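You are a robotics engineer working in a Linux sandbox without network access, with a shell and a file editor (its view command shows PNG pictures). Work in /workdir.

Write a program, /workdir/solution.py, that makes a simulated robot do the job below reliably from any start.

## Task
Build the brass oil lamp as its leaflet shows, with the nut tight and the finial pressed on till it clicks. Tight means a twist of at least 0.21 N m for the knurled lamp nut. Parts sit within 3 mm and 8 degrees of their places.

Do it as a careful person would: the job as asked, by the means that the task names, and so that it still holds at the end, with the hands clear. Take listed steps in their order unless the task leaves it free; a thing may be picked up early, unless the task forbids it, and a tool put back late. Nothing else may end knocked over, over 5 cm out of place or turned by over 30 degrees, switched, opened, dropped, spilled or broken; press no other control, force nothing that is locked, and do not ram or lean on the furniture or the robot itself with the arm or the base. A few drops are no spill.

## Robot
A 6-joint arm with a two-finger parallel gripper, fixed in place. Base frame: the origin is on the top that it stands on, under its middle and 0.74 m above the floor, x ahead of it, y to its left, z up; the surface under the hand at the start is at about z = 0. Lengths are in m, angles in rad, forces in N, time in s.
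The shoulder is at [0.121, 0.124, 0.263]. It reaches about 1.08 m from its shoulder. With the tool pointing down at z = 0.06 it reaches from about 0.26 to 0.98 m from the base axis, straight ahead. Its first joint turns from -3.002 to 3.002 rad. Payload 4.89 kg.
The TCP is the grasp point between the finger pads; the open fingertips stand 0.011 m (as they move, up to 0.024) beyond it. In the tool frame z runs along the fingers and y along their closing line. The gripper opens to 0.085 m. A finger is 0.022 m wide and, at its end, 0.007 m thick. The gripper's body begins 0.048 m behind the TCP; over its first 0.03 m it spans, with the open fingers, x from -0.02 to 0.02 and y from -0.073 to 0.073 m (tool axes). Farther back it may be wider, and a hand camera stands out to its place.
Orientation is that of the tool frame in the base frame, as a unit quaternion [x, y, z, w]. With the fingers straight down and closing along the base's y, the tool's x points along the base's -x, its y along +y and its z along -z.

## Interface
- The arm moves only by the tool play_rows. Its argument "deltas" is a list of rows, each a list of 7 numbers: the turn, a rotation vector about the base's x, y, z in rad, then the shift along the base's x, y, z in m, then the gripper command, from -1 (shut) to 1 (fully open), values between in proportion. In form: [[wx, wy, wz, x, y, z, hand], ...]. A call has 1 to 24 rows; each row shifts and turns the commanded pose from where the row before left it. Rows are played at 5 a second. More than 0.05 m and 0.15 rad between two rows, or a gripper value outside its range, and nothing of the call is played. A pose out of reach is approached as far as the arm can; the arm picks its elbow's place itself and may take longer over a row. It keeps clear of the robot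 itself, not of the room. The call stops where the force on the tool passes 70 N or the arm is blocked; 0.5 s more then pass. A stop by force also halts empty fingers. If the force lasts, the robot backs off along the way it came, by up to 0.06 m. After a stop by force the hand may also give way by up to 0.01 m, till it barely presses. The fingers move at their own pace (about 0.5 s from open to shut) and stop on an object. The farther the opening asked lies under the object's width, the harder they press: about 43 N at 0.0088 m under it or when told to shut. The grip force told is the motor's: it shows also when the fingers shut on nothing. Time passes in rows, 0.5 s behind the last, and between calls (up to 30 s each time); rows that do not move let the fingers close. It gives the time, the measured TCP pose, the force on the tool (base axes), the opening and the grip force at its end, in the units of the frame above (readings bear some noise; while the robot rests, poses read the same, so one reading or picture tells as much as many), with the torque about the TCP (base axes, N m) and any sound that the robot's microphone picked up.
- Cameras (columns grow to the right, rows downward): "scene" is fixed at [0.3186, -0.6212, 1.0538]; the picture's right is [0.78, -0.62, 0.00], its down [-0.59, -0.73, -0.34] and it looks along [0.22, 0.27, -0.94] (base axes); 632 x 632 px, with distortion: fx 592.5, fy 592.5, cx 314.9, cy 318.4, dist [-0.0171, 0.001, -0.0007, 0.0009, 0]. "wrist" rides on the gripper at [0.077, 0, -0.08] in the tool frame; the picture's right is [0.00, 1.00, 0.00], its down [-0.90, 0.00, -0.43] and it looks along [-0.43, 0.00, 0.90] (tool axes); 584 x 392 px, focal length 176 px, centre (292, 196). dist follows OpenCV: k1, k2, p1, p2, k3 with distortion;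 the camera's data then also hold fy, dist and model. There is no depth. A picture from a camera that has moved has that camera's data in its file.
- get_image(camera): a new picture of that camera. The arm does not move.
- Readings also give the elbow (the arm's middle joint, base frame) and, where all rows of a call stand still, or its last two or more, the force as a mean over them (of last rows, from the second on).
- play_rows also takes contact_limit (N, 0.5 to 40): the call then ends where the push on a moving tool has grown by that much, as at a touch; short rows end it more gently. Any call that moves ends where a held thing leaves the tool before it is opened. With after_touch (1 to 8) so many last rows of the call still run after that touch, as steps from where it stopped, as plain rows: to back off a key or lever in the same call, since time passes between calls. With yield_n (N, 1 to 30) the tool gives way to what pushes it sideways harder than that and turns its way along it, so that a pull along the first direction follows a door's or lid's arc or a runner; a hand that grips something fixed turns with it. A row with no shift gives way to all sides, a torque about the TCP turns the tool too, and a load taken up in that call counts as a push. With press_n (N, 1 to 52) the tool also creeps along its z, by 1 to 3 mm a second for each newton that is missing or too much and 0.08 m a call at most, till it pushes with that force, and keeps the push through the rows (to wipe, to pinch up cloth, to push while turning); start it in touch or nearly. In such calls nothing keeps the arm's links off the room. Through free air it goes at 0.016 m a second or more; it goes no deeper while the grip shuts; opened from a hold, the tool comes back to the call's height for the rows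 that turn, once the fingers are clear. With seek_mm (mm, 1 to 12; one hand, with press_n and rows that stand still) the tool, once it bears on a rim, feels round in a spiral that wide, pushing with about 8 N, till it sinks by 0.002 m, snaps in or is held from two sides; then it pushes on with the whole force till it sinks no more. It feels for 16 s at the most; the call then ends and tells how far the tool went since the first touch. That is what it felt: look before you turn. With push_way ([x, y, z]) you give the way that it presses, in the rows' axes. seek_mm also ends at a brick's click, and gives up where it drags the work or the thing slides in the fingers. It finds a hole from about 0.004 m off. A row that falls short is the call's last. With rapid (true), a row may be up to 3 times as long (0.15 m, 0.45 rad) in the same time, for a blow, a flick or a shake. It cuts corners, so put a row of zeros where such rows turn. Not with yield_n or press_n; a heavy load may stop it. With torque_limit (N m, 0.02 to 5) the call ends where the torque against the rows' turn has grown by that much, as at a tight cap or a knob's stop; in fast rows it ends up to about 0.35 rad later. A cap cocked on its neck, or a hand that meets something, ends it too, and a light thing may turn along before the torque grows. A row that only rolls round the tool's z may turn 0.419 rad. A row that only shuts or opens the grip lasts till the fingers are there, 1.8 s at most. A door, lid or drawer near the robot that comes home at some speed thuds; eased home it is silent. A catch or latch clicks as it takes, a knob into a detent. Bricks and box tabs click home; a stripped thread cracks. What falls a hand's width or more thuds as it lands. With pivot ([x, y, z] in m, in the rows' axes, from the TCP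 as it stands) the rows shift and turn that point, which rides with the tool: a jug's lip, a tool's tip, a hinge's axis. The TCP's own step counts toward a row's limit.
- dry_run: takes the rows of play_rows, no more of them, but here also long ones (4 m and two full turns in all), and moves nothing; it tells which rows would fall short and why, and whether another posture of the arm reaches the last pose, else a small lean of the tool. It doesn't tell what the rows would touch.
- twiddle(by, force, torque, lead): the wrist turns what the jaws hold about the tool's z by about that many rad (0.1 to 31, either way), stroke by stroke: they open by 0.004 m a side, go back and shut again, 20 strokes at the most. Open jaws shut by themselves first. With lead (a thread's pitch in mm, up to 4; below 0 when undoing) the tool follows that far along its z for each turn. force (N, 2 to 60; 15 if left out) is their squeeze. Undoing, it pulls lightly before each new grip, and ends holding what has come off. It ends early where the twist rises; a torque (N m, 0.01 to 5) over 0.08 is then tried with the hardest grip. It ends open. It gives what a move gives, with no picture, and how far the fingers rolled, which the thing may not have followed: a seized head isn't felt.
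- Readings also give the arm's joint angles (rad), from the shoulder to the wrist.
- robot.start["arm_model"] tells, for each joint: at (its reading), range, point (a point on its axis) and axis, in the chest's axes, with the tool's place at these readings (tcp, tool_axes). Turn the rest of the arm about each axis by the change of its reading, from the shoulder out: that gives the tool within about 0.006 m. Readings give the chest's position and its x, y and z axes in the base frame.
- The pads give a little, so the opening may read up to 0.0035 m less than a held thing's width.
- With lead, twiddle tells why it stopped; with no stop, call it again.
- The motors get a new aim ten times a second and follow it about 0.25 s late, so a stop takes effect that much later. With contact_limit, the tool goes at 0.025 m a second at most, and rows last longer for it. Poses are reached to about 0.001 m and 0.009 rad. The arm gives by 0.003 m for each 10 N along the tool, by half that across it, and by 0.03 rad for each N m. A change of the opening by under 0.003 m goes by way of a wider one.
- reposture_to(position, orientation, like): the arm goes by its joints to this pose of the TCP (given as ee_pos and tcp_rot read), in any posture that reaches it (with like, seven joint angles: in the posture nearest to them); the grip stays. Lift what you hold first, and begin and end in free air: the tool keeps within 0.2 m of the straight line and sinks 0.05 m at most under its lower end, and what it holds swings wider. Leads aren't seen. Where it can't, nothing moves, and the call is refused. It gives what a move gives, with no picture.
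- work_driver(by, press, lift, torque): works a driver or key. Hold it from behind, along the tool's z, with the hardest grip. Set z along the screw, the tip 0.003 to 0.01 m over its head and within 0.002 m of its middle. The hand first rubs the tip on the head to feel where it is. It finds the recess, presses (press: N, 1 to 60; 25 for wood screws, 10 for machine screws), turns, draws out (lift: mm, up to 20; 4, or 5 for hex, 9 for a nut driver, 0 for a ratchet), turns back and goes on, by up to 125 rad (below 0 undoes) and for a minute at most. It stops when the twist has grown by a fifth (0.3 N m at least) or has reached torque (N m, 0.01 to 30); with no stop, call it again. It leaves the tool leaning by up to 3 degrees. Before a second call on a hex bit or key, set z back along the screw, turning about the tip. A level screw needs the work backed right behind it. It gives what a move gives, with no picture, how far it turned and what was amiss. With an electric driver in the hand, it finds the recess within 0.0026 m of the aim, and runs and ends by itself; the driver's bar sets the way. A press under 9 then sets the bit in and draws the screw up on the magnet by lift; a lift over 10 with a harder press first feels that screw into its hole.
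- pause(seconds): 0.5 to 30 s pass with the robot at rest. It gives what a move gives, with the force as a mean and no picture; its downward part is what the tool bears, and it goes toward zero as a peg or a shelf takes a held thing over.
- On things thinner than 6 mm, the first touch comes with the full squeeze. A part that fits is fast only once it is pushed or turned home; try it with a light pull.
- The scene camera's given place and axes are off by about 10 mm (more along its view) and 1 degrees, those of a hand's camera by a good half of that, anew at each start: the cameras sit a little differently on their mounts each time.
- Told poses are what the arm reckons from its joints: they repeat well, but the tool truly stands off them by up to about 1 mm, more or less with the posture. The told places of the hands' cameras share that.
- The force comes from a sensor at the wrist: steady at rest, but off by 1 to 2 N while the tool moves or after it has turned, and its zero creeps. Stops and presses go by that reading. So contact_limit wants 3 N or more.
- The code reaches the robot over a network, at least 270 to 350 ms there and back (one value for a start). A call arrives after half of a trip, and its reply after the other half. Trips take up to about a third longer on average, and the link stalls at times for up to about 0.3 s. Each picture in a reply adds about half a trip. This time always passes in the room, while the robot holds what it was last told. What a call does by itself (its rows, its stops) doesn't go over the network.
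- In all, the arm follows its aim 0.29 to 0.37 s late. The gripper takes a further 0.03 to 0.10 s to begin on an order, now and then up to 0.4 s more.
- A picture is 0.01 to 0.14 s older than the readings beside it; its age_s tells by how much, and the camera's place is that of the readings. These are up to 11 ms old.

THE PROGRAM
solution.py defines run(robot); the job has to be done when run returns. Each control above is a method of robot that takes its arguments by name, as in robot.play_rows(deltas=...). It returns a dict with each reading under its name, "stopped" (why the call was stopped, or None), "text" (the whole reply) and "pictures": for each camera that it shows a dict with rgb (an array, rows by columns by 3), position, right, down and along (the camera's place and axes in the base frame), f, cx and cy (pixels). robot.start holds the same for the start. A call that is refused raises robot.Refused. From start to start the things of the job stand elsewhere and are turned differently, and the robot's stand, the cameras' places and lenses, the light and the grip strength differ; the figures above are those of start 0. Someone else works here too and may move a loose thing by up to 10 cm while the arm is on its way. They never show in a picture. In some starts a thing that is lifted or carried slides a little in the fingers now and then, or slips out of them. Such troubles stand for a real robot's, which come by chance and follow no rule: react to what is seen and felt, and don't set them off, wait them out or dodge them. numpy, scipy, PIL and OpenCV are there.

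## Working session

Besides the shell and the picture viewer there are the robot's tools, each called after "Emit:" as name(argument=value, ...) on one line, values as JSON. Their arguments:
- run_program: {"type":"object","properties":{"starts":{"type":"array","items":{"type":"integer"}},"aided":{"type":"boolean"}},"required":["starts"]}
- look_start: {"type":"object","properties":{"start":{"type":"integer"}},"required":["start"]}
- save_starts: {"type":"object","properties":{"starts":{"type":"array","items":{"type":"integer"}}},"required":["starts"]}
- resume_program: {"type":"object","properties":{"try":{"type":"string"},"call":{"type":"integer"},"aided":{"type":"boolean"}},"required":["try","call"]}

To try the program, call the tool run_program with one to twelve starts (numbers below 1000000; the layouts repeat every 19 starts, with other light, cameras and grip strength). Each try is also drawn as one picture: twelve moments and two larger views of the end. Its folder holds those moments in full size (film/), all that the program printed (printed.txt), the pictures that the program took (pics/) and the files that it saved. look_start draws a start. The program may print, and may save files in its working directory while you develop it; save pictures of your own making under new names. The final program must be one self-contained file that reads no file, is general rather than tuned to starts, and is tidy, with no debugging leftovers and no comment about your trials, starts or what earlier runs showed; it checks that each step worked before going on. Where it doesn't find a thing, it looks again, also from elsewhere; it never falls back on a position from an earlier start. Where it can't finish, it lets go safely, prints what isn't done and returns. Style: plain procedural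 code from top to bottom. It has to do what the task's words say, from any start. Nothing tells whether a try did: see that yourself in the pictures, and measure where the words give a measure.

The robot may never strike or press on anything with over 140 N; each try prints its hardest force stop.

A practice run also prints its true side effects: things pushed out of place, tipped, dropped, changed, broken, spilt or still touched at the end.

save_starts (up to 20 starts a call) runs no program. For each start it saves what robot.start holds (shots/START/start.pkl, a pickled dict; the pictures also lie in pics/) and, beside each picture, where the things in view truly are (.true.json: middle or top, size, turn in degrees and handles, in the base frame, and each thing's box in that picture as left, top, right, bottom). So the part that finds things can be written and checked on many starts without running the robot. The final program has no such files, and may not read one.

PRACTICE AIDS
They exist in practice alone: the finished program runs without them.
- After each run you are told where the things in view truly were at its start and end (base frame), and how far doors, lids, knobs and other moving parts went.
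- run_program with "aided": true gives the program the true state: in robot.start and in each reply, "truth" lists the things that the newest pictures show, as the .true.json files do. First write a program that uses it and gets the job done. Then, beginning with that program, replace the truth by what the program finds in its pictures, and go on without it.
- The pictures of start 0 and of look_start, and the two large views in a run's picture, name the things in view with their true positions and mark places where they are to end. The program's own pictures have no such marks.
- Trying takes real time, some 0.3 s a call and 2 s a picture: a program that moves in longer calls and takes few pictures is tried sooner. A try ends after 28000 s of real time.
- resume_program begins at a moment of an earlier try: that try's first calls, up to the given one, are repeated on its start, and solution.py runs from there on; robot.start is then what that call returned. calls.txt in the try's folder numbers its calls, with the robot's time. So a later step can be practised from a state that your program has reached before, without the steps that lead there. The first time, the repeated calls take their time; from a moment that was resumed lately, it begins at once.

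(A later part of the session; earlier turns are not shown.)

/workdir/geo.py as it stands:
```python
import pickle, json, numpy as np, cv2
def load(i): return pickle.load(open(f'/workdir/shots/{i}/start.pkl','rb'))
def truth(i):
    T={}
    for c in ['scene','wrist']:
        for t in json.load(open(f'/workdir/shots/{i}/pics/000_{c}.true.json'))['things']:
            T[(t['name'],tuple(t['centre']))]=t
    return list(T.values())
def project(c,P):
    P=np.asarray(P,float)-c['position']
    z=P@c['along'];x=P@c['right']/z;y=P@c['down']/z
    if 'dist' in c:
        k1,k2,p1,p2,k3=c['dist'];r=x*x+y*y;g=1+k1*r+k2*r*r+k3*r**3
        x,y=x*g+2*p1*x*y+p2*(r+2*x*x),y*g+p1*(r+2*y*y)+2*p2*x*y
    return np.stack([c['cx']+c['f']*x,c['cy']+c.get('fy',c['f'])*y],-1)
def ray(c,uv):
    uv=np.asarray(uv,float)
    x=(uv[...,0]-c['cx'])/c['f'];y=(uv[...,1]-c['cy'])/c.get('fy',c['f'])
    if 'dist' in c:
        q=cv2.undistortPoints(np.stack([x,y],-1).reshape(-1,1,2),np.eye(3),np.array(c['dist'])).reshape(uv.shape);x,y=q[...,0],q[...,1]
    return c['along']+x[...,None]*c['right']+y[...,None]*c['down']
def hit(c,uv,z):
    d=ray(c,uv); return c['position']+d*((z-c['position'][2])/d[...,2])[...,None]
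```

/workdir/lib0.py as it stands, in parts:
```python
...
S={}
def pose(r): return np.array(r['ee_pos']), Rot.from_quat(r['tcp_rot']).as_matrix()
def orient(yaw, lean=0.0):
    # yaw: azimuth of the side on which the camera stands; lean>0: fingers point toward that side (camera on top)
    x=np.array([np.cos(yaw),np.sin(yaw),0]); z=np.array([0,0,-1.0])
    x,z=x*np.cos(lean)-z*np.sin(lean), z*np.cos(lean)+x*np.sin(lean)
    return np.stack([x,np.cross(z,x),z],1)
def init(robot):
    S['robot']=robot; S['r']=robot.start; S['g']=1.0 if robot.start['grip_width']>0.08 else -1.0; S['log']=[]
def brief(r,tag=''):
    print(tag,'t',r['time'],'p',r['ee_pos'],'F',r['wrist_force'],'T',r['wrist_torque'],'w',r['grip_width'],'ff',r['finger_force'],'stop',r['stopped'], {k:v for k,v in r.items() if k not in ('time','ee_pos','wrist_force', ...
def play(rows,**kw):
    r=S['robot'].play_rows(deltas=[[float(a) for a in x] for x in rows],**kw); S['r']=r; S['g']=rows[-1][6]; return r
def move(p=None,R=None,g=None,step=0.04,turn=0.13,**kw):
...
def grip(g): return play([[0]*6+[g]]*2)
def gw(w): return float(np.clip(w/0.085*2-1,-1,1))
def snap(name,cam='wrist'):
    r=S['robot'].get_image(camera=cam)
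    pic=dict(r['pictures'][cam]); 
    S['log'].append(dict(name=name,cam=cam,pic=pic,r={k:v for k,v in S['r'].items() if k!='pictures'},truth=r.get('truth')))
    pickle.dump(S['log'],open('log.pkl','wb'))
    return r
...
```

Emit:
run_program(starts=[0], aided=true)

```text
start 0: the program ran to its end; ended at 174 s after 128 calls; force stops 0; side effects: none; picture: runs/004_start0/film.png
truly, at the start (base frame, m): lamp foot middle [0.617, -0.26, 0.1], turned -45.0 degrees; wide brass collar middle [0.591, -0.046, 0.007], turned 96.0 degrees; large baluster middle [0.85, -0.374, 0.016], turned 67.0 degrees; large lamp tier middle [0.435, -0.095, 0.008], turned -42.0 degrees; oil cup middle [0.808, -0.295, 0.014], turned 137.0 degrees; oil cup middle [0.757, -0.676, 0.014], turned -58.0 degrees; oil cup middle [0.613, -0.413, 0.014], turned 125.0 degrees; oil cup middle [0.489, -0.37, 0.014], turned 88.0 degrees; oil cup middle [0.633, -0.578, 0.014], turned -145.0 degrees; oil cup middle [0.751, -0.45, 0.014], turned -72.0 degrees; red enamel bead middle [0.729, -0.162, 0.009], turned -81.0 degrees; small baluster middle [0.792, -0.222, 0.012], turned 155.0 degrees; small lamp tier middle [0.517, 0.095, 0.008], turned -35.0 degrees; oil cup middle [0.637, -0.141, 0.014], turned -5.0 degrees; oil cup middle [0.746, -0.367, 0.014], turned -115.0 degrees; oil cup middle [0.882, -0.507, 0.014], turned -158.0 degrees
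truly, at the end (base frame, m): lamp foot middle [0.616, -0.26, 0.1], turned -45.0 degrees; wide brass collar middle [0.591, -0.046, 0.007], turned 96.0 degrees; large baluster middle [0.85, -0.374, 0.016], turned 67.0 degrees; large lamp tier middle [0.435, -0.095, 0.008], turned -42.0 degrees; oil cup middle [0.808, -0.295, 0.014], turned 137.0 degrees; oil cup middle [0.757, -0.676, 0.014], turned -58.0 degrees; oil cup middle [0.613, -0.413, 0.014], turned 125.0 degrees; oil cup middle [0.489, -0.37, 0.014], turned 88.0 degrees; oil cup middle [0.633, -0.578, 0.014], turned -145.0 degrees; oil cup middle [0.751, -0.45, 0.014], turned -72.0 degrees; red enamel bead middle [0.729, -0.162, 0.009], turned -81.0 degrees; small baluster middle [0.792, -0.222, 0.012], turned 155.0 degrees; small lamp tier middle [0.517, 0.095, 0.008], turned -35.0 degrees; oil cup middle [0.637, -0.141, 0.014], turned -5.0 degrees; oil cup middle [0.746, -0.367, 0.014], turned -115.0 degrees; oil cup middle [0.882, -0.507, 0.014], turned -158.0 degrees
 -0.6] T [0.07, -0.05, 0.07] w 0.0852 ff 0.1 stop None {'mean force': [-0.28, -0.37, -0.57], "joints allow a turn about the tool's z of": [2.967, -3.142]}
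sbal t 82.5 p [0.8229, -0.2427, 0.0546] F [-0.3, -0.6, 0.1] T [0.13, -0.02, 0.06] w 0.0852 ff 0.0 stop None {'mean force': [-0.19, -0.41, 0.07], "joints allow a turn about the tool's z of": [2.793, -3.142]}
sbal t 85.4 p [0.8054, -0.2298, 0.048] F [-0.7, -1.0, -1.5] T [0.14, -0.11, 0.07] w 0.0852 ff 0.1 stop None {'mean force': [-0.64, -1.38, -1.16], "joints allow a turn about the tool's z of": [2.793, -3.142], 'the forearm leant on something, up to 34 N': '', 'hardest press of base, trunk or arm so far': '34 N'}
lbal t 94.8 p [0.8835, -0.3903, 0.0545] F [0.0, 0.2, -0.7] T [0.0, 0.02, 0.05] w 0.0852 ff 0.1 stop None {'mean force': [-0.05, 0.17, -0.65], "joints allow a turn about the tool's z of": [3.142, -2.793], 'hardest press of base, trunk or arm so far': '34 N'}
lbal t 98.6 p [0.8608, -0.3802, 0.0419] F [-0.1, -1.4, -0.4] T [0.21, 0.0, 0.07] w 0.0852 ff 0.1 stop None {'mean force': [0.07, -1.23, -0.69], "joints allow a turn about the tool's z of": [3.142, -2.793], 'hardest press of base, trunk or arm so far': '34 N'}
finial t 105.1 p [0.8942, -0.4078, 0.2598] F [0.3, -1.1, -1.1] T [0.18, 0.04, 0.06] w 0.0852 ff 0.0 stop None {'mean force': [0.31, -1.09, -1.14], "joints allow a turn about the tool's z of": [3.142, -2.793], 'hardest press of base, trunk or arm so far': '34 N'}
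finial t 108.6 p [0.9225, -0.4359, 0.1142] F [-0.5, -0.6, -0.5] T [0.11, -0.05, 0.08] w 0.0852 ff 0.1 stop None {'mean force': [-0.44, -0.5, -0.55], "joints allow a turn about the tool's z of": [3.142, -2.793], 'hardest press of base, trunk or arm so far': '34 N'}
cup t 116.5 p [0.5478, -0.42, 0.0548] F [-0.6, -0.6, -0.7] T [0.12, -0.08, 0.07] w 0.0852 ff 0.1 stop None {'mean force': [-0.58, -0.42, -0.72], "joints allow a turn about the tool's z of": [3.142, -2.793], 'hardest press of base, trunk or arm so far': '34 N'}
ltier t 131.2 p [0.5099, -0.114, 0.0552] F [0.2, -0.3, -0.2] T [0.08, 0.04, 0.06] w 0.0852 ff 0.1 stop None {'mean force': [0.31, -0.18, -0.18], "joints allow a turn about the tool's z of": [3.316, -2.618], 'hardest press of base, trunk or arm so far': '34 N'}
stier t 145.5 p [0.5922, 0.1106, 0.0549] F [0.5, -0.1, 0.7] T [0.02, 0.07, 0.02] w 0.0852 ff 0.0 stop None {'mean force': [0.25, -0.1, 0.74], "joints allow a turn about the tool's z of": [3.316, -2.793], 'hardest press of base, trunk or arm so far': '34 N'}
```

```bash
cd /workdir; python3 -c "
import pickle, numpy as np,cv2
from geo import *
from PIL import Image
L=pickle.load(open('runs/004_start0/log.pkl','rb'))
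parts=dict(green=(0.368,-0.239,.008),blue=(0.542,-0.16,.006),nut=(0.661,-0.084,.005),collar=(0.591,-0.046,.007),red=(0.729,-0.162,.008),sbal=(0.792,-0.222,.012),lbal=(0.85,-0.374,.016),finial=(0.929,-0.446,.015),cup=(0.489,-0.37,.014),ltier=(0.435,-0.095,.008),stier=(0.517,0.095,.008),rod=(.617,-.26,.19),foot=(.617,-.26,.015))
ims=[]
for l in L:
    n=l['name'].split('_')[0];c=dict(l['pic']);P=np.array(parts[n])
    a=P-c['position'];D=np.linalg.norm(a);a/=D
    r=c['right']-a*(a@c['right']);r/=np.linalg.norm(r);d=np.cross(a,r)
    h={'ltier':.08,'stier':.06,'foot':.075}.get(n,.032)
    g=np.linspace(-h,h,300);X,Y=np.meshgrid(g,g)
    uv=project(c,P-X[...,None]*r-Y[...,None]*d).astype(np.float32)
    im=cv2.remap(c['rgb'],uv[...,0],uv[...,1],cv2.INTER_CUBIC)
    cv2.putText(im,l['name'],(3,14),0,.5,(255,255,255));ims.append(im)
while len(ims)%6: ims.append(ims[0]*0)
Image.fromarray(np.vstack([np.hstack(ims[k:k+6]) for k in range(0,len(ims),6)])).save('v/a.png')
"
```

```text
(no output)
```

View /workdir/v/a.png

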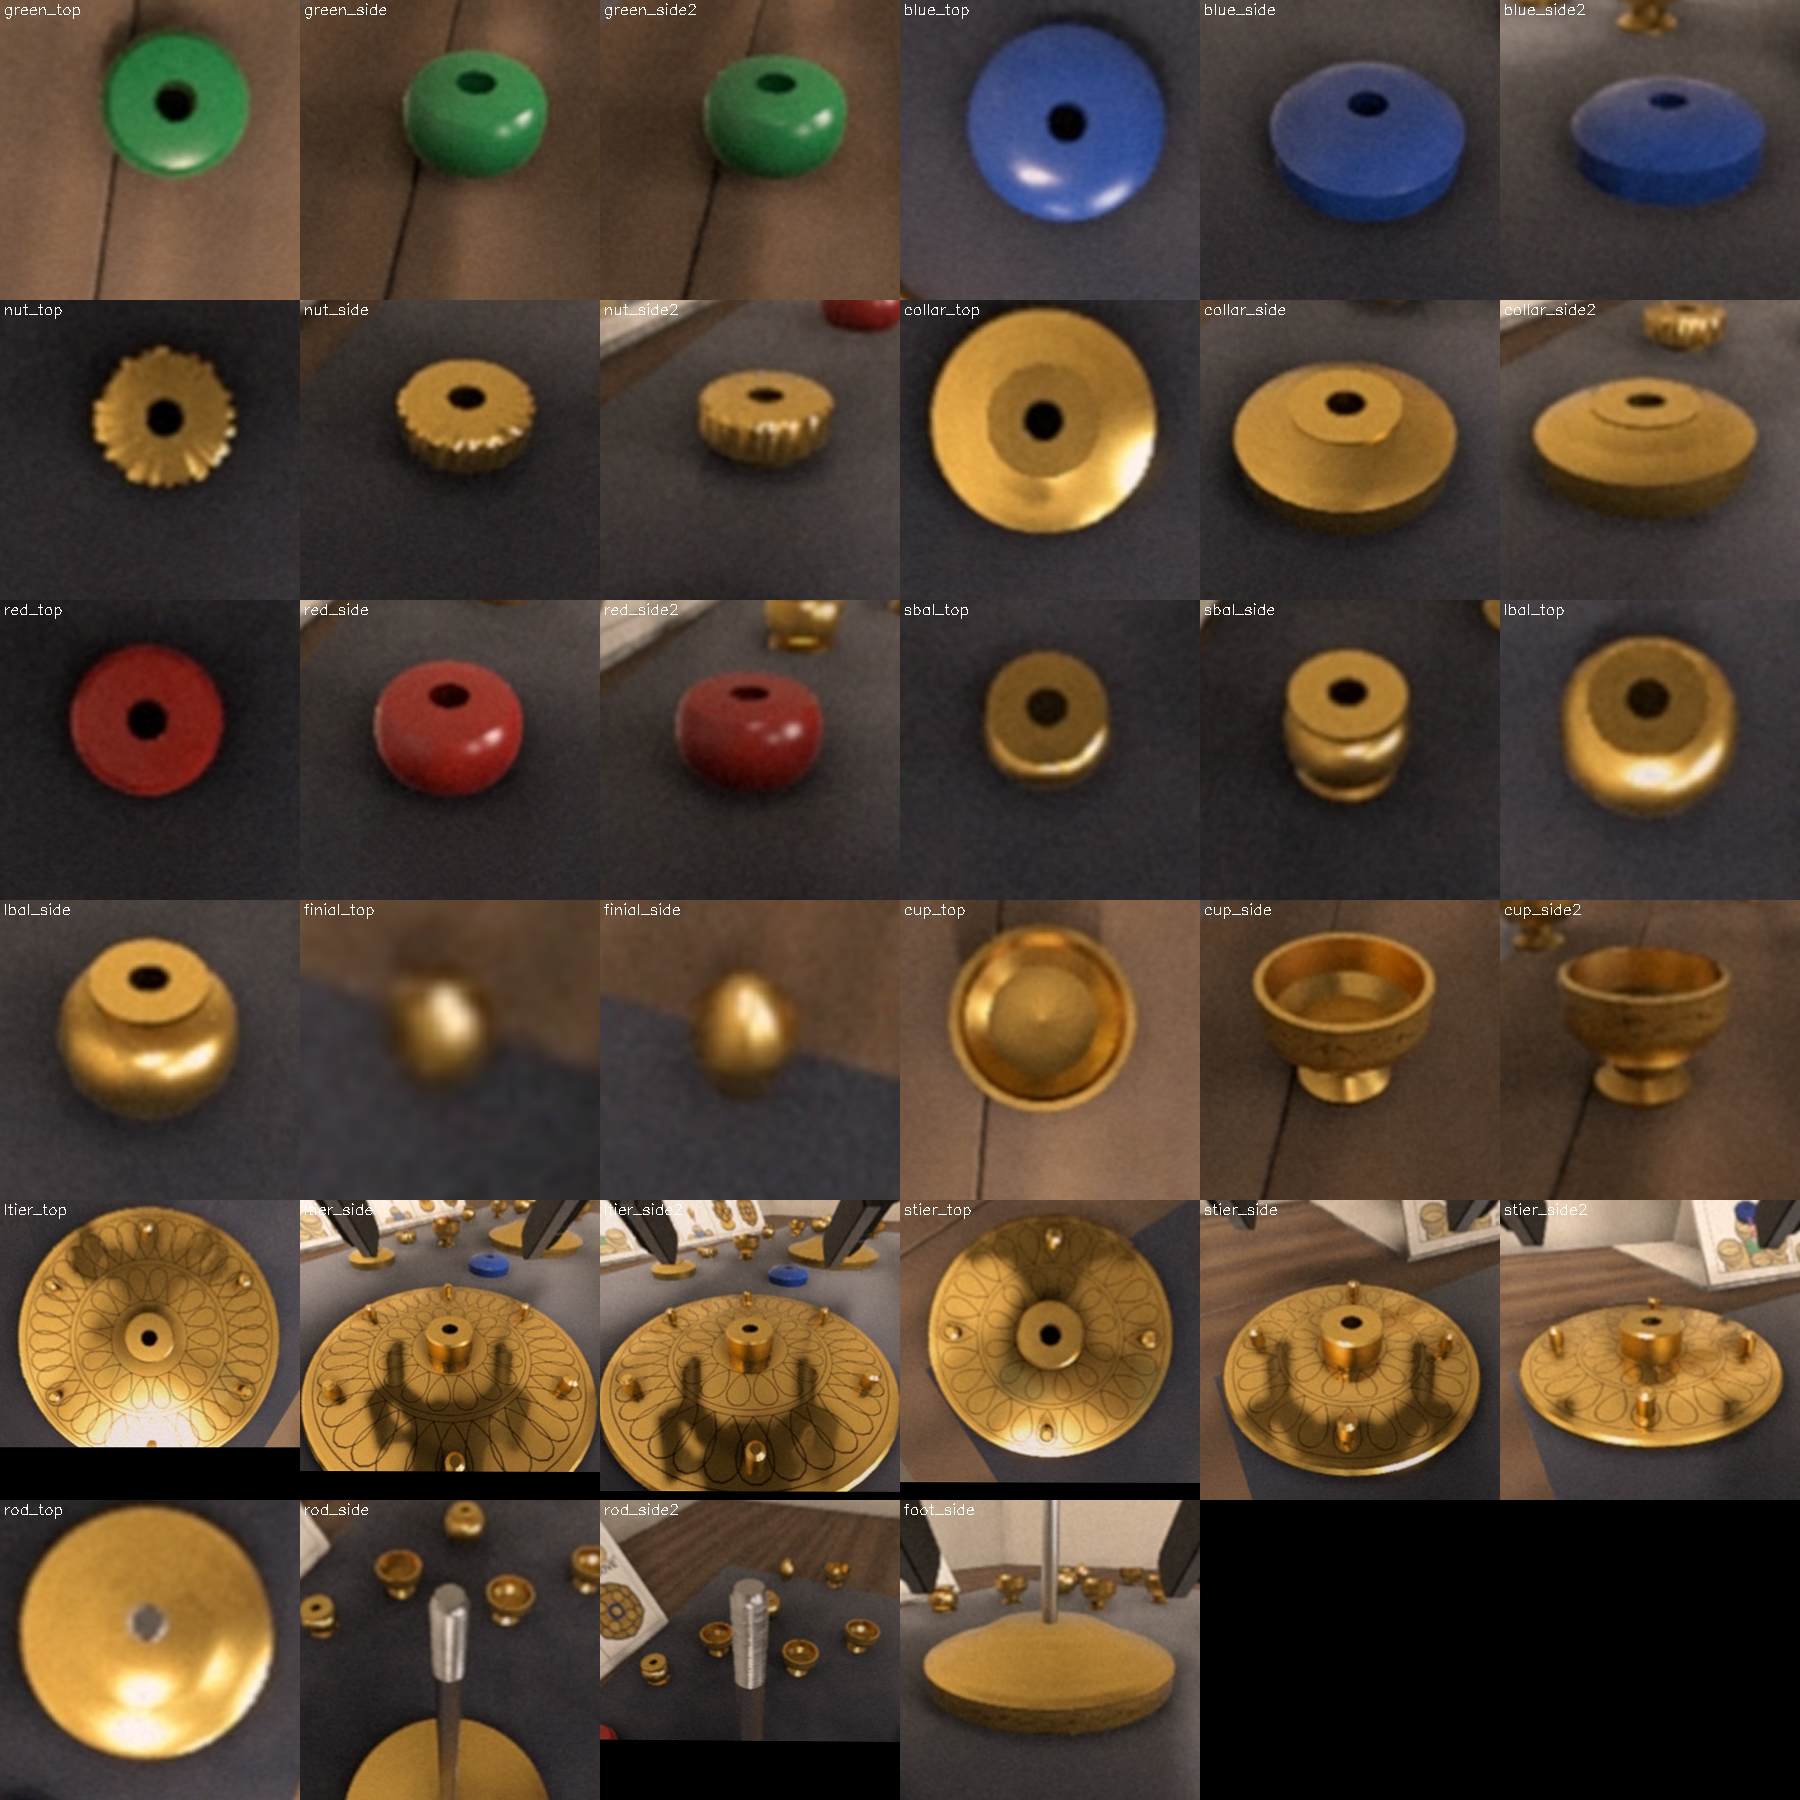

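```bash
cd /workdir; python3 - <<'E'
s=open('lib0.py').read()
s=s.replace("""'chest axes','arm_model')})""","""'chest axes','arm_model',"joints allow a turn about the tool's z of")})""")
s+='''
def ext(w): return 0.011+np.sqrt(0.0572**2-(w/2-0.0053)**2)-0.0434
def still(n=1,**kw): return play([[0]*6+[S['g']]]*n,**kw)
def goto(p,R=None,**kw):
    r=move(p,R,**kw)
    return r
def settle(p,R=None):
    move(p,R); still(); return move(p,R)
def T(name):
    r=S['robot'].get_image(camera='scene')
    return [(t['name'],t['centre'],t['tilt'],t['yaw']) for t in r['truth'] if name in t['name']]
'''
open('lib0.py','w').write(s)
E
cat > exp4.py <<'E'
def run(robot):
    init(robot)
    rod=np.array([0.617,-0.26]); az=np.arctan2(rod[1],rod[0]-0.06)
    # collar, leaning, camera below
    xy=np.array([0.591,-0.046]); lean=-0.62; w=0.048
    R=orient(az+np.pi,lean)
    hold=np.array([0.002,0,ext(w)-0.005])   # grip point in the tool frame
    low=(R@np.array([0.011,0,ext(w)]))[2]
    zc=0.0015-low+(R@hold)[2]
    print('grip height',zc)
    p=np.r_[xy,zc]-R@hold
    move([p[0],p[1],0.27],R,g=gw(0.062)); move(p+[0,0,0.03]); snap('hover'); r=move(p,R,contact_limit=5); brief(r,'down'); r=move(p,R); snap('at')
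    r=grip(-1); brief(r,'shut'); snap('shut')
    r=move([p[0],p[1],0.27],R); r=still(3); brief(r,'up'); snap('up'); print(T('collar'))
    q=np.r_[rod,zc+0.205]-R@hold
    move([q[0],q[1],0.27],R); r=settle(q,R); brief(r,'over'); snap('over'); print(T('collar'))
    for k in range(6):
        r=move(q-[0,0,0.003*(k+1)],R,contact_limit=5); brief(r,'in%d'%k)
        if r['stopped']: break
    snap('in'); print(T('collar'))
    if not r['stopped']:
        r=move(q-[0,0,0.205],R,contact_limit=6); brief(r,'seat'); print(r['text']); snap('seat'); print(T('collar'))
    r=grip(gw(0.062)); brief(r,'open'); print(T('collar'))
    p,_=pose(r)
    r=move(p-0.06*R[:,2]*[1,1,0]/0.58+[0,0,0.01]); r=move([*pose(r)[0][:2],0.27]); snap('after'); print(T('collar'),T('foot'))
    # large baluster, upright
    xy=np.array([0.85,-0.374]); R=orient(az+np.pi); w=0.04
    p=np.r_[xy,0.012+ext(w)]
    move([p[0],p[1],0.27],R,g=gw(0.055)); r=move(p+[0,0,0.03]); brief(r); r=move(p,R,contact_limit=5); r=move(p,R); brief(r,'down'); snap('at2')
    r=grip(-1); brief(r,'shut'); r=move([p[0]-.02,p[1]+.01,0.15],R); r=move([p[0]-.1,p[1]+.05,0.27],R);r=still(3); brief(r,'up')
    q=np.r_[rod,p[2]+0.205]
    move([q[0],q[1],0.27],R); r=settle(q,R); brief(r,'over'); snap('over2'); print(T('large bal'))
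    r=move([*rod,0.15],R,contact_limit=5); brief(r,'in'); snap('in2'); print(T('large bal'))
    r=grip(gw(0.055)); brief(r,'open'); print(r['text']); print(T('large bal'))
    move([*rod,0.27]); snap('after2')
E
cat lib0.py exp4.py > solution.py
```

```text
(no output)
```

Emit:
run_program(starts=[0], aided=true)

```text
start 0: the program ran to its end; ended at 66 s after 52 calls; force stops 0; side effects: none; picture: runs/005_start0/film.png
truly, at the start (base frame, m): lamp foot middle [0.617, -0.26, 0.1], turned -45.0 degrees; wide brass collar middle [0.591, -0.046, 0.007], turned 96.0 degrees; large baluster middle [0.85, -0.374, 0.016], turned 67.0 degrees; large lamp tier middle [0.435, -0.095, 0.008], turned -42.0 degrees; oil cup middle [0.808, -0.295, 0.014], turned 137.0 degrees; oil cup middle [0.757, -0.676, 0.014], turned -58.0 degrees; oil cup middle [0.613, -0.413, 0.014], turned 125.0 degrees; oil cup middle [0.489, -0.37, 0.014], turned 88.0 degrees; oil cup middle [0.633, -0.578, 0.014], turned -145.0 degrees; oil cup middle [0.751, -0.45, 0.014], turned -72.0 degrees; red enamel bead middle [0.729, -0.162, 0.009], turned -81.0 degrees; small baluster middle [0.792, -0.222, 0.012], turned 155.0 degrees; small lamp tier middle [0.517, 0.095, 0.008], turned -35.0 degrees; oil cup middle [0.637, -0.141, 0.014], turned -5.0 degrees; oil cup middle [0.746, -0.367, 0.014], turned -115.0 degrees; oil cup middle [0.882, -0.507, 0.014], turned -158.0 degrees
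truly, at the end (base frame, m): lamp foot middle [0.617, -0.26, 0.1], turned -45.0 degrees; wide brass collar middle [0.617, -0.26, 0.033], turned 92.0 degrees; large baluster middle [0.617, -0.26, 0.056], turned 64.0 degrees; large lamp tier middle [0.435, -0.095, 0.008], turned -42.0 degrees; oil cup middle [0.808, -0.295, 0.014], turned 137.0 degrees; oil cup middle [0.757, -0.676, 0.014], turned -58.0 degrees; oil cup middle [0.613, -0.413, 0.014], turned 125.0 degrees; oil cup middle [0.489, -0.37, 0.014], turned 88.0 degrees; oil cup middle [0.633, -0.578, 0.014], turned -145.0 degrees; oil cup middle [0.751, -0.45, 0.014], turned -72.0 degrees; red enamel bead middle [0.729, -0.162, 0.009], turned -81.0 degrees; small baluster middle [0.792, -0.222, 0.012], turned 155.0 degrees; small lamp tier middle [0.517, 0.095, 0.008], turned -35.0 degrees; oil cup middle [0.637, -0.141, 0.014], turned -5.0 degrees; oil cup middle [0.746, -0.367, 0.014], turned -115.0 degrees; oil cup middle [0.882, -0.507, 0.014], turned -158.0 degrees
.01, -0.01] w 0.0451 ff 41.5 stop stopped in row 1: the force on the tool changed by as much as was asked; the commanded pose now lies on the row's line, as far along as the tool got {'stopped in row 1': "the force on the tool changed by as much as was asked; the commanded pose now lies on the row's line, as far along as the tool got"}
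[('wide brass collar', [0.618, -0.26, 0.205], 2, 93.0)]
open t 29.7 p [0.6097, -0.2571, 0.2241] F [0.5, 0.1, -0.4] T [-0.01, 0.03, -0.02] w 0.0624 ff 0.2 stop None {'mean force': [0.0, 0.07, -0.5], 'heard': 'thud'}
[('wide brass collar', [0.616, -0.26, 0.033], 0, 92.0)]
[('wide brass collar', [0.616, -0.26, 0.033], 0, 92.0)] [('lamp foot', [0.617, -0.26, 0.1], 0, -45.0)]
 t 39.1 p [0.8501, -0.374, 0.0659] F [0.1, 2.1, 0.5] T [-0.3, -0.02, 0.01] w 0.0557 ff 0.1 stop None {}
down t 42.3 p [0.8501, -0.3741, 0.0346] F [0.5, -0.3, 0.9] T [0.06, 0.07, 0.01] w 0.0557 ff 0.2 stop None {}
shut t 44.9 p [0.8502, -0.3742, 0.0347] F [0.1, -0.6, 0.4] T [0.1, 0.01, 0.02] w 0.0401 ff 42.2 stop None {'mean force': [0.35, -0.54, 0.51]}
up t 49.6 p [0.7497, -0.324, 0.2704] F [0.5, 0.0, -1.8] T [0.02, 0.07, 0.0] w 0.0401 ff 42.4 stop None {'mean force': [0.57, -0.1, -1.63]}
over t 54.7 p [0.6166, -0.2596, 0.2397] F [-0.3, -0.1, -2.5] T [0.03, -0.05, 0.0] w 0.0401 ff 42.4 stop None {}
[('large baluster', [0.617, -0.26, 0.221], 0, 68.0)]
in t 60.5 p [0.6166, -0.2599, 0.1512] F [0.5, 0.6, -1.1] T [-0.11, 0.08, 0.02] w 0.0401 ff 42.8 stop stopped in row 3: the force on the tool changed by as much as was asked; the commanded pose now lies on the row's line, as far along as the tool got {'stopped in row 3': "the force on the tool changed by as much as was asked; the commanded pose now lies on the row's line, as far along as the tool got"}
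[('large baluster', [0.617, -0.26, 0.132], 0, 68.0)]
open t 63.1 p [0.6166, -0.2599, 0.1513] F [-0.1, 0.6, 0.9] T [-0.09, -0.02, 0.02] w 0.0552 ff 0.1 stop None {'mean force': [0.13, 0.41, 0.52]}
time: 63.1
ee_pos: [0.6166, -0.2599, 0.1513]
tcp_rot: [0.217, 0.976, 0.002, 0.001]
wrist_force: [-0.1, 0.6, 0.9]
mean force: [0.13, 0.41, 0.52]
wrist_torque: [-0.09, -0.02, 0.02]
grip_width: 0.0552
finger_force: 0.1
joint angles: [-0.658, 0.476, 0.0, 1.777, 2.255, 1.566, -0.222]
elbow: [0.2181, -0.1141, 0.6412]
joints allow a turn about the tool's z of: [3.142, -2.793]
chest position: [-0.0001, 0.0, 0.2629]
chest axes: [[1.0, 0.0, 0.0], [0.0, 1.0, 0.0], [0.0, 0.0, 1.0]]
[('large baluster', [0.617, -0.26, 0.056], 0, 64.0)]
```

```bash
cd /workdir; cut -c1-170 runs/005_start0/printed.txt | head -22; cat > show.py <<'E'
import pickle,sys,numpy as np,cv2
from PIL import Image
L=pickle.load(open(sys.argv[1]+'/log.pkl','rb'))
names=sys.argv[2:] 
ims=[]
for l in L:
    if l['cam']=='wrist' and (not names or l['name'] in names):
        im=cv2.resize(l['pic']['rgb'][120:340,182:402],(440,440),interpolation=cv2.INTER_CUBIC)
        cv2.putText(im,l['name'],(3,14),0,.5,(255,255,0));ims.append(im)
while len(ims)%4: ims.append(ims[0]*0)
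Image.fromarray(np.vstack([np.hstack(ims[k:k+4]) for k in range(0,len(ims),4)])).save('v/a.png')
E
python3 show.py runs/005_start0 hover at shut over in at2 over2 in2
```

```text
grip height 0.010798708728148417
down t 6.7 p [0.5832, -0.042, 0.0256] F [-0.4, -0.3, -0.7] T [0.0, -0.11, 0.05] w 0.0619 ff 0.0 stop None {}
shut t 10.3 p [0.5836, -0.0426, 0.0258] F [-1.1, 0.6, -0.6] T [-0.02, -0.12, 0.01] w 0.0451 ff 42.0 stop None {'mean force': [-0.84, 0.16, -0.22]}
up t 14.6 p [0.584, -0.0429, 0.27] F [-0.2, 0.0, -2.9] T [-0.05, -0.08, -0.01] w 0.0451 ff 40.6 stop None {'mean force': [-0.22, -0.16, -2.53]}
[('wide brass collar', [0.592, -0.046, 0.251], 1, 93.0)]
over t 21.9 p [0.6098, -0.2571, 0.2302] F [-0.5, 0.6, -2.0] T [-0.07, -0.06, -0.01] w 0.0451 ff 42.0 stop None {}
[('wide brass collar', [0.618, -0.26, 0.212], 1, 93.0)]
in0 t 24.9 p [0.6093, -0.2566, 0.2274] F [0.0, 0.2, -2.0] T [-0.03, -0.03, -0.02] w 0.0451 ff 41.1 stop None {}
in1 t 25.9 p [0.6094, -0.2564, 0.2247] F [-0.1, -0.5, -1.4] T [0.07, 0.02, 0.04] w 0.0451 ff 41.2 stop None {}
in2 t 27.2 p [0.6095, -0.2571, 0.2239] F [-1.3, 0.3, -1.1] T [0.0, 0.01, -0.01] w 0.0451 ff 41.5 stop stopped in row 1: the force on the tool changed by as much as was as
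[('wide brass collar', [0.618, -0.26, 0.205], 2, 93.0)]
open t 29.7 p [0.6097, -0.2571, 0.2241] F [0.5, 0.1, -0.4] T [-0.01, 0.03, -0.02] w 0.0624 ff 0.2 stop None {'mean force': [0.0, 0.07, -0.5], 'heard': 'thud'}
[('wide brass collar', [0.616, -0.26, 0.033], 0, 92.0)]
[('wide brass collar', [0.616, -0.26, 0.033], 0, 92.0)] [('lamp foot', [0.617, -0.26, 0.1], 0, -45.0)]
 t 39.1 p [0.8501, -0.374, 0.0659] F [0.1, 2.1, 0.5] T [-0.3, -0.02, 0.01] w 0.0557 ff 0.1 stop None {}
down t 42.3 p [0.8501, -0.3741, 0.0346] F [0.5, -0.3, 0.9] T [0.06, 0.07, 0.01] w 0.0557 ff 0.2 stop None {}
shut t 44.9 p [0.8502, -0.3742, 0.0347] F [0.1, -0.6, 0.4] T [0.1, 0.01, 0.02] w 0.0401 ff 42.2 stop None {'mean force': [0.35, -0.54, 0.51]}
up t 49.6 p [0.7497, -0.324, 0.2704] F [0.5, 0.0, -1.8] T [0.02, 0.07, 0.0] w 0.0401 ff 42.4 stop None {'mean force': [0.57, -0.1, -1.63]}
over t 54.7 p [0.6166, -0.2596, 0.2397] F [-0.3, -0.1, -2.5] T [0.03, -0.05, 0.0] w 0.0401 ff 42.4 stop None {}
[('large baluster', [0.617, -0.26, 0.221], 0, 68.0)]
in t 60.5 p [0.6166, -0.2599, 0.1512] F [0.5, 0.6, -1.1] T [-0.11, 0.08, 0.02] w 0.0401 ff 42.8 stop stopped in row 3: the force on the tool changed by as much as was ask
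[('large baluster', [0.617, -0.26, 0.132], 0, 68.0)]
```

View /workdir/v/a.png

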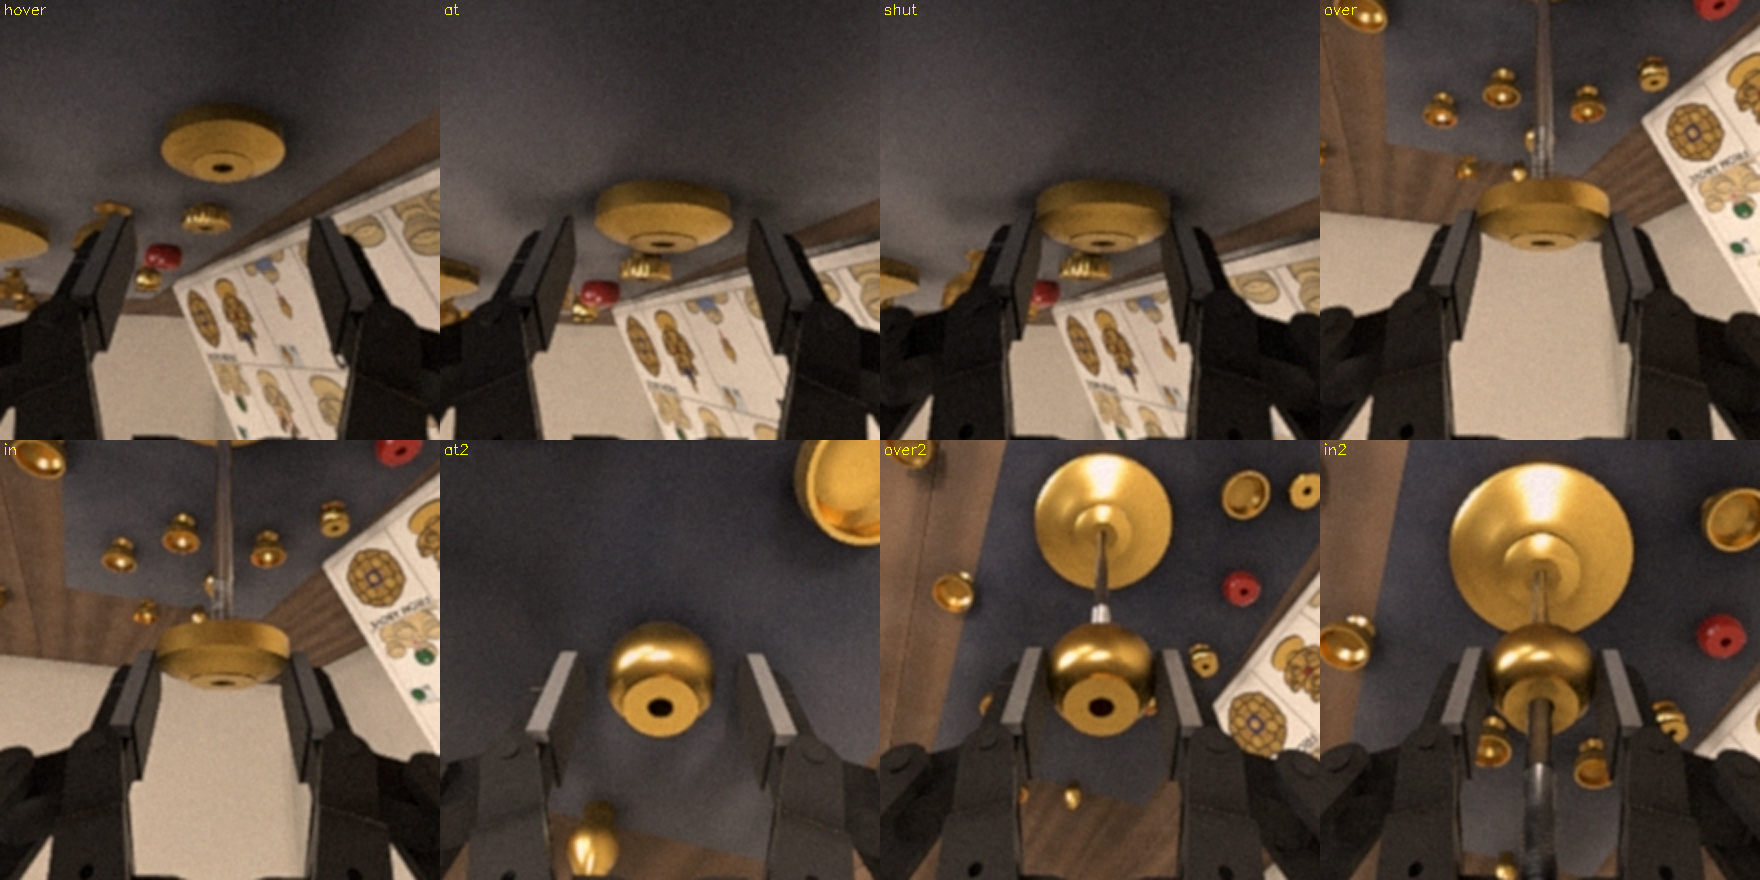

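```bash
cd /workdir; python3 -c "
import pickle, numpy as np
from geo import *
from scipy.spatial.transform import Rotation as Rot
np.set_printoptions(precision=4,suppress=True)
def fk(m,q):
    R=np.eye(3);t=np.zeros(3);out=[];ax=[]
    for i in range(7):
        p=np.array(m['point'][i]);a=np.array(m['axis'][i])
        out.append(R@p+t);ax.append(R@a)
        Q=Rot.from_rotvec(a*(q[i]-m['at'][i])).as_matrix()
        t=t+R@(p-Q@p);R=R@Q
    return np.array(out+[R@np.array(m['tcp'])+t])+[0,0,.263],np.array(ax),R@np.array(m['tool_axes']).T
for i in (0,4,11,13):
    m=load(i)['arm_model']; P,A,R=fk(m,np.zeros(7)); print(i,P.tolist().__repr__()[:0],P.round(4).tolist(),A.round(3).tolist(),R.round(3).tolist(),m['range'])
m=load(0)['arm_model']
L=pickle.load(open('runs/004_start0/log.pkl','rb'))
for l in L:
    if l['name'] in('sbal_top','sbal_side','lbal_side','finial_top','finial_side'):
        P,A,R=fk(m,l['r']['joint angles']);print(l['name'],l['r']['joint angles'],l['r']['ee_pos']);print(P[3:])
print(max(np.abs(fk(m,l['r']['joint angles'])[0][-1]-l['r']['ee_pos']).max() for l in L))
"; ls runs/004_start0/film; sed -n 55,70p runs/004_start0/calls.txt
```

```text
0  [[0.06, 0.0, 0.263], [0.06, 0.138, 0.263], [0.06, 0.138, 0.263], [0.0601, 0.007, 0.6881], [0.0601, 0.007, 1.08], [0.0601, 0.134, 1.08], [0.1601, 0.234, 1.0799], [0.1601, 0.3761, 1.08]] [[0.0, 0.0, 1.0], [0.0, 1.0, 0.0], [0.0, 0.0, 0.0], [0.0, 1.0, -0.0], [-0.0, -1.0, 0.0], [-1.0, 0.0, -0.0], [0.0, 1.0, 0.0]] [[-1.0, -0.0, 0.0], [0.0, -0.0, 1.0], [-0.0, 1.0, 0.0]] [[-2.96706, 2.96706], [-1.65806, 1.95477], [0.0, 0.0], [0.03491, 2.86234], [-1.15192, 4.76475], [-2.96706, 2.96706], [-3.05433, 3.05433]]
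4  [[0.06, 0.0, 0.263], [0.0599, 0.138, 0.263], [0.0599, 0.138, 0.263], [0.06, 0.007, 0.6881], [0.0601, 0.007, 1.08], [0.0601, 0.1339, 1.08], [0.1601, 0.2339, 1.08], [0.1601, 0.376, 1.0799]] [[0.0, 0.0, 1.0], [0.0, 1.0, 0.0], [0.0, 0.0, 0.0], [0.0, 1.0, 0.0], [-0.0, -1.0, -0.0], [-1.0, 0.0, -0.0], [-0.0, 1.0, -0.0]] [[-1.0, 0.0, -0.0], [-0.0, 0.0, 1.0], [0.0, 1.0, -0.0]] [[-2.96706, 2.96706], [-1.65806, 1.95477], [0.0, 0.0], [0.03491, 2.86234], [-1.15192, 4.76475], [-2.96706, 2.96706], [-3.05433, 3.05433]]
11  [[0.06, 0.0, 0.263], [0.06, 0.138, 0.263], [0.06, 0.138, 0.263], [0.06, 0.007, 0.688], [0.06, 0.007, 1.08], [0.06, 0.134, 1.08], [0.16, 0.234, 1.08], [0.1599, 0.376, 1.0799]] [[0.0, 0.0, 1.0], [-0.0, 1.0, 0.0], [0.0, 0.0, 0.0], [-0.0, 1.0, -0.0], [0.0, -1.0, -0.0], [-1.0, -0.0, 0.0], [-0.0, 1.0, -0.0]] [[-1.0, 0.0, -0.0], [-0.0, 0.0, 1.0], [0.0, 1.0, -0.0]] [[-2.96706, 2.96706], [-1.65806, 1.95477], [0.0, 0.0], [0.03491, 2.86234], [-1.15192, 4.76475], [-2.96706, 2.96706], [-3.05433, 3.05433]]
13  [[0.06, 0.0, 0.263], [0.06, 0.1379, 0.263], [0.06, 0.1379, 0.263], [0.06, 0.007, 0.688], [0.06, 0.007, 1.0801], [0.0599, 0.134, 1.0801], [0.16, 0.234, 1.0801], [0.1599, 0.376, 1.08]] [[0.0, 0.0, 1.0], [-0.0, 1.0, 0.0], [0.0, 0.0, 0.0], [-0.0, 1.0, -0.0], [0.0, -1.0, 0.0], [-1.0, -0.0, 0.0], [-0.0, 1.0, -0.0]] [[-1.0, 0.0, -0.0], [-0.0, 0.0, 1.0], [0.0, 1.0, -0.0]] [[-2.96706, 2.96706], [-1.65806, 1.95477], [0.0, 0.0], [0.03491, 2.86234], [-1.15192, 4.76475], [-2.96706, 2.96706], [-3.05433, 3.05433]]
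sbal_top [-0.476, 0.984, 0.0, 1.124, 2.101, 1.571, 0.117] [0.8229, -0.2427, 0.0546]
[[ 0.3778 -0.156   0.4983]
 [ 0.6771 -0.3103  0.2977]
 [ 0.7353 -0.1974  0.2977]
 [ 0.8236 -0.243   0.197 ]
 [ 0.8227 -0.2425  0.0549]]
sbal_side [-0.464, 0.897, 0.0, 1.419, 2.527, 1.595, 0.129] [0.8054, -0.2298, 0.048]
[[ 0.3602 -0.1424  0.5281]
 [ 0.6178 -0.2713  0.2623]
 [ 0.6747 -0.1577  0.2623]
 [ 0.7797 -0.2131  0.1856]
 [ 0.8048 -0.2294  0.0466]]
lbal_side [-0.602, 1.129, 0.0, 0.932, 2.257, 1.546, -0.157] [0.8608, -0.3802, 0.0419]
[[ 0.3807 -0.2118  0.4446]
 [ 0.6656 -0.4077  0.2601]
 [ 0.7376 -0.303   0.2601]
 [ 0.8359 -0.3675  0.1815]
 [ 0.8607 -0.3803  0.0422]]
finial_top [-0.604, 1.285, 0.0, 0.021, 1.442, 1.552, -0.152] [0.8942, -0.4078, 0.2598]
[[ 0.3996 -0.2259  0.3827]
 [ 0.711  -0.4407  0.4853]
 [ 0.7831 -0.3362  0.4853]
 [ 0.8769 -0.3986  0.3998]
 [ 0.8943 -0.4073  0.259 ]]
finial_side [-0.613, 1.475, 0.0, 0.021, 1.677, 1.548, -0.141] [0.9225, -0.4359, 0.1142]
[[ 0.4101 -0.2377  0.3035]
 [ 0.7297 -0.4626  0.3328]
 [ 0.8029 -0.3587  0.3328]
 [ 0.8993 -0.4238  0.2525]
 [ 0.9221 -0.4358  0.1128]]
0.0014496583493852633
00_0s.png
01_11s.png
02_32s.png
03_43s.png
04_62s.png
05_73s.png
06_92s.png
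07_103s.png
08_122s.png
09_137s.png
10_164s.png
11_174s.png
55 74.1 s get_image
56 76.3 s play_rows
57 79.3 s play_rows
58 81.4 s play_rows
59 82.5 s play_rows
60 82.8 s get_image
61 84.3 s play_rows
62 85.4 s play_rows
63 85.7 s get_image
64 88.8 s play_rows
65 91.6 s play_rows
66 93.7 s play_rows
67 94.8 s play_rows
68 95.2 s get_image
69 96.7 s play_rows
70 98.6 s play_rows
```

```bash
cd /workdir
cat > kin.py <<'E'
import numpy as np
SHOULDER = np.array([0.06, 0.0, 0.263])
UPPER_ARM, FOREARM, WRIST_SIDE, WRIST_OUT, TOOL_LENGTH = 0.425, 0.392, 0.134, 0.1, 0.242
def unit(v): return v/np.linalg.norm(v,axis=-1,keepdims=True)
def attitude(yaw, lean):
    yaw,lean=np.broadcast_arrays(np.asarray(yaw,float),lean)
    side=np.stack([np.cos(yaw),np.sin(yaw),0*yaw],-1); up=np.array([0,0,1.]);c,s=np.cos(lean)[...,None],np.sin(lean)[...,None]
    x=side*c-up*s; z=-up*c-side*s
    return np.stack([x,np.cross(z,x),z],-1)
def ik(p,R):
    z=R[...,2];W=p-TOOL_LENGTH*z-SHOULDER
    q1=np.arctan2(W[...,1],W[...,0])-np.arcsin(np.clip(WRIST_SIDE/np.hypot(W[...,0],W[...,1]),-1,1))
    f=np.stack([np.cos(q1),np.sin(q1),0*q1],-1);n=np.stack([-np.sin(q1),np.cos(q1),0*q1],-1)
    d=unit(np.cross(z,n));V=W-WRIST_OUT*d;a=(V*f).sum(-1);h=V[...,2]
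    q3=np.arccos(np.clip((a*a+h*h-UPPER_ARM**2-FOREARM**2)/(2*UPPER_ARM*FOREARM),-1,1))
    q2=np.arctan2(a,h)-np.arctan2(FOREARM*np.sin(q3),UPPER_ARM+FOREARM*np.cos(q3))
    q4=q2+q3+np.arctan2(d[...,2],(d*f).sum(-1));q5=np.arccos((z*n).sum(-1))
    q6=np.arctan2((R[...,0]*np.cross(d,z)).sum(-1),-(R[...,0]*d).sum(-1))
    E=SHOULDER+UPPER_ARM*(f*np.sin(q2)[...,None]+np.array([0,0,1])*np.cos(q2)[...,None])+0.007*n
    return np.stack([q1,q2,q3,q4,q5,q6],-1),E,V+SHOULDER-0.127*n,V+SHOULDER,W+SHOULDER
E
python3 -c "
from geo import *
from kin import *
np.set_printoptions(precision=3,suppress=True)
def seg(A,B,rod):
    t=np.linspace(0,1,30)[:,None,None,None];P=A+(B-A)*t
    return np.hypot(np.hypot(P[...,0]-rod[0],P[...,1]-rod[1]),np.maximum(P[...,2]-.2,0)).min(0)
for i in range(19):
    T=truth(i);rod=[t for t in T if 'foot' in t['name']][0]['centre']
    out=[]
    for t in T:
        c=np.array(t['centre']);r=np.hypot(c[0]-.06,c[1])
        if r<.8: continue
        yaw,lean=np.meshgrid(np.radians(np.arange(0,360,3)),np.radians(np.arange(0,44,2)))
        R=attitude(yaw,lean);p=np.r_[c[:2],.021]-R@np.array([0.003,0,.017])
        q,E,A,B,W=ik(p,R)
        cl=np.minimum(seg(E,A,rod),seg(A,B,rod));cl[q[...,2]<.1]=0
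        k=np.unravel_index(cl.argmax(),cl.shape)
        if cl.max()<.09: out.append('%s r%.3f cl %.3f lean %d'%(t['name'][-5:],r,cl.max(),np.degrees(lean[k])))
    print(i,out)
"

```

```text
0 []
1 []
2 []
3 []
4 []
5 []
6 []
7 []
8 []
9 []
10 ['l cup r1.026 cl 0.084 lean 42']
11 []
12 []
13 []
14 []
15 ['l cup r1.033 cl 0.081 lean 42']
16 ['l cup r1.053 cl 0.068 lean 42']
17 []
18 []
```

```bash
cd /workdir; cat >> kin.py <<'E'
def fk(q):
    from scipy.spatial.transform import Rotation as Rot
    q1,q2,q3,q4,q5,q6=q
    f=np.array([np.cos(q1),np.sin(q1),0]);n=np.array([-np.sin(q1),np.cos(q1),0]);up=np.array([0,0,1.])
    ph=q2+q3-q4;d=f*np.cos(ph)-up*np.sin(ph)
    V=SHOULDER+UPPER_ARM*(f*np.sin(q2)+up*np.cos(q2))+FOREARM*(f*np.sin(q2+q3)+up*np.cos(q2+q3))+WRIST_SIDE*n
    z=n*np.cos(q5)+np.cross(n,d)*np.sin(q5);x=-d*np.cos(q6)+np.cross(d,z)*np.sin(q6)
    return V+WRIST_OUT*d+TOOL_LENGTH*z,np.stack([x,np.cross(z,x),z],1)
E
cat > exp5.py <<'E'
def jmove(q):
    p,R=pose(S['r']); q0=ik(p,R)[0]
    n=int(np.ceil(max(np.abs(q-q0).max()/0.04,1))); rows=[]
    for t in np.linspace(0,1,n+1)[1:]:
        p1,R1=fk(q0+(q-q0)*t); rows.append(list(Rot.from_matrix(R1@R.T).as_rotvec())+list(p1-p)+[S['g']]); p,R=p1,R1
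    for k in range(0,n,24): r=play(rows[k:k+24])
    return r
def dist(rod):
    q,E,A,B,W=ik(*pose(S['r'])); t=np.linspace(0,1,200)[:,None];P=E+(A-E)*t
    d=np.hypot(np.hypot(P[:,0]-rod[0],P[:,1]-rod[1]),np.maximum(P[:,2]-.2,0)); return round(d.min(),4),round(t[d.argmin(),0],2)
def run(robot):
    init(robot)
    rod=np.array([0.198,-0.582]); az=np.arctan2(rod[1],rod[0]-0.06)
    move([0.2,-0.45,0.33],orient(az+np.pi))
    p0,R=pose(S['r'])
    for d in ([0.0003,0,0],[0.0003,0,0],[0.0003,0,0],[0.0003,0,0],[-0.0003,0,0],[-0.0003,0,0],[-0.0003,0,0],[0,0.001,0],[0,-0.001,0],[0,0.0005,0],[0,0,-0.0005],[0,0,-0.0005],[0,0,0.0005],[0,0,-0.03],[0,0,0.03]):
        r=play([[0,0,0]+d+[1]]); p0=p0+d; a=np.array(r['ee_pos']); r=robot.pause(seconds=0.5); S['r']=r; b=np.array(r['ee_pos']); r=robot.pause(seconds=1); S['r']=r
        print(d,((a-p0)*1000).round(1),((b-p0)*1000).round(1),((np.array(r['ee_pos'])-p0)*1000).round(1),r['tcp_rot'],r['mean force'])
    for q3,lat in ((0.25,0),(0.8,0),(1.2,0),(0.25,0.07)):
        q=np.array([az-0.007/0.6-lat/0.6,1.0,q3,0,np.pi/2,0]); q[3]=q[1]+q[2]+0.9
        q[1]=1.3-q3*0.62; q[3]=q[1]+q[2]+0.9
        jmove(q)
        while True:
            d,t=dist(rod); q[1]+=0.02 if d>0.085 else 0.003; q[3]=q[1]+q[2]+0.9
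            r=jmove(q)
            if 'leant' in r['text'] or r['stopped'] or r['ee_pos'][2]<0.06 or d<0.03: break
        print(q3,lat,dist(rod),r['ee_pos'],[l for l in r['text'].split('\n') if 'leant' in l],r['stopped'])
        q[1]-=0.2; jmove(q)
E
cat lib0.py kin.py exp5.py > solution.py
```

```text
(no output)
```

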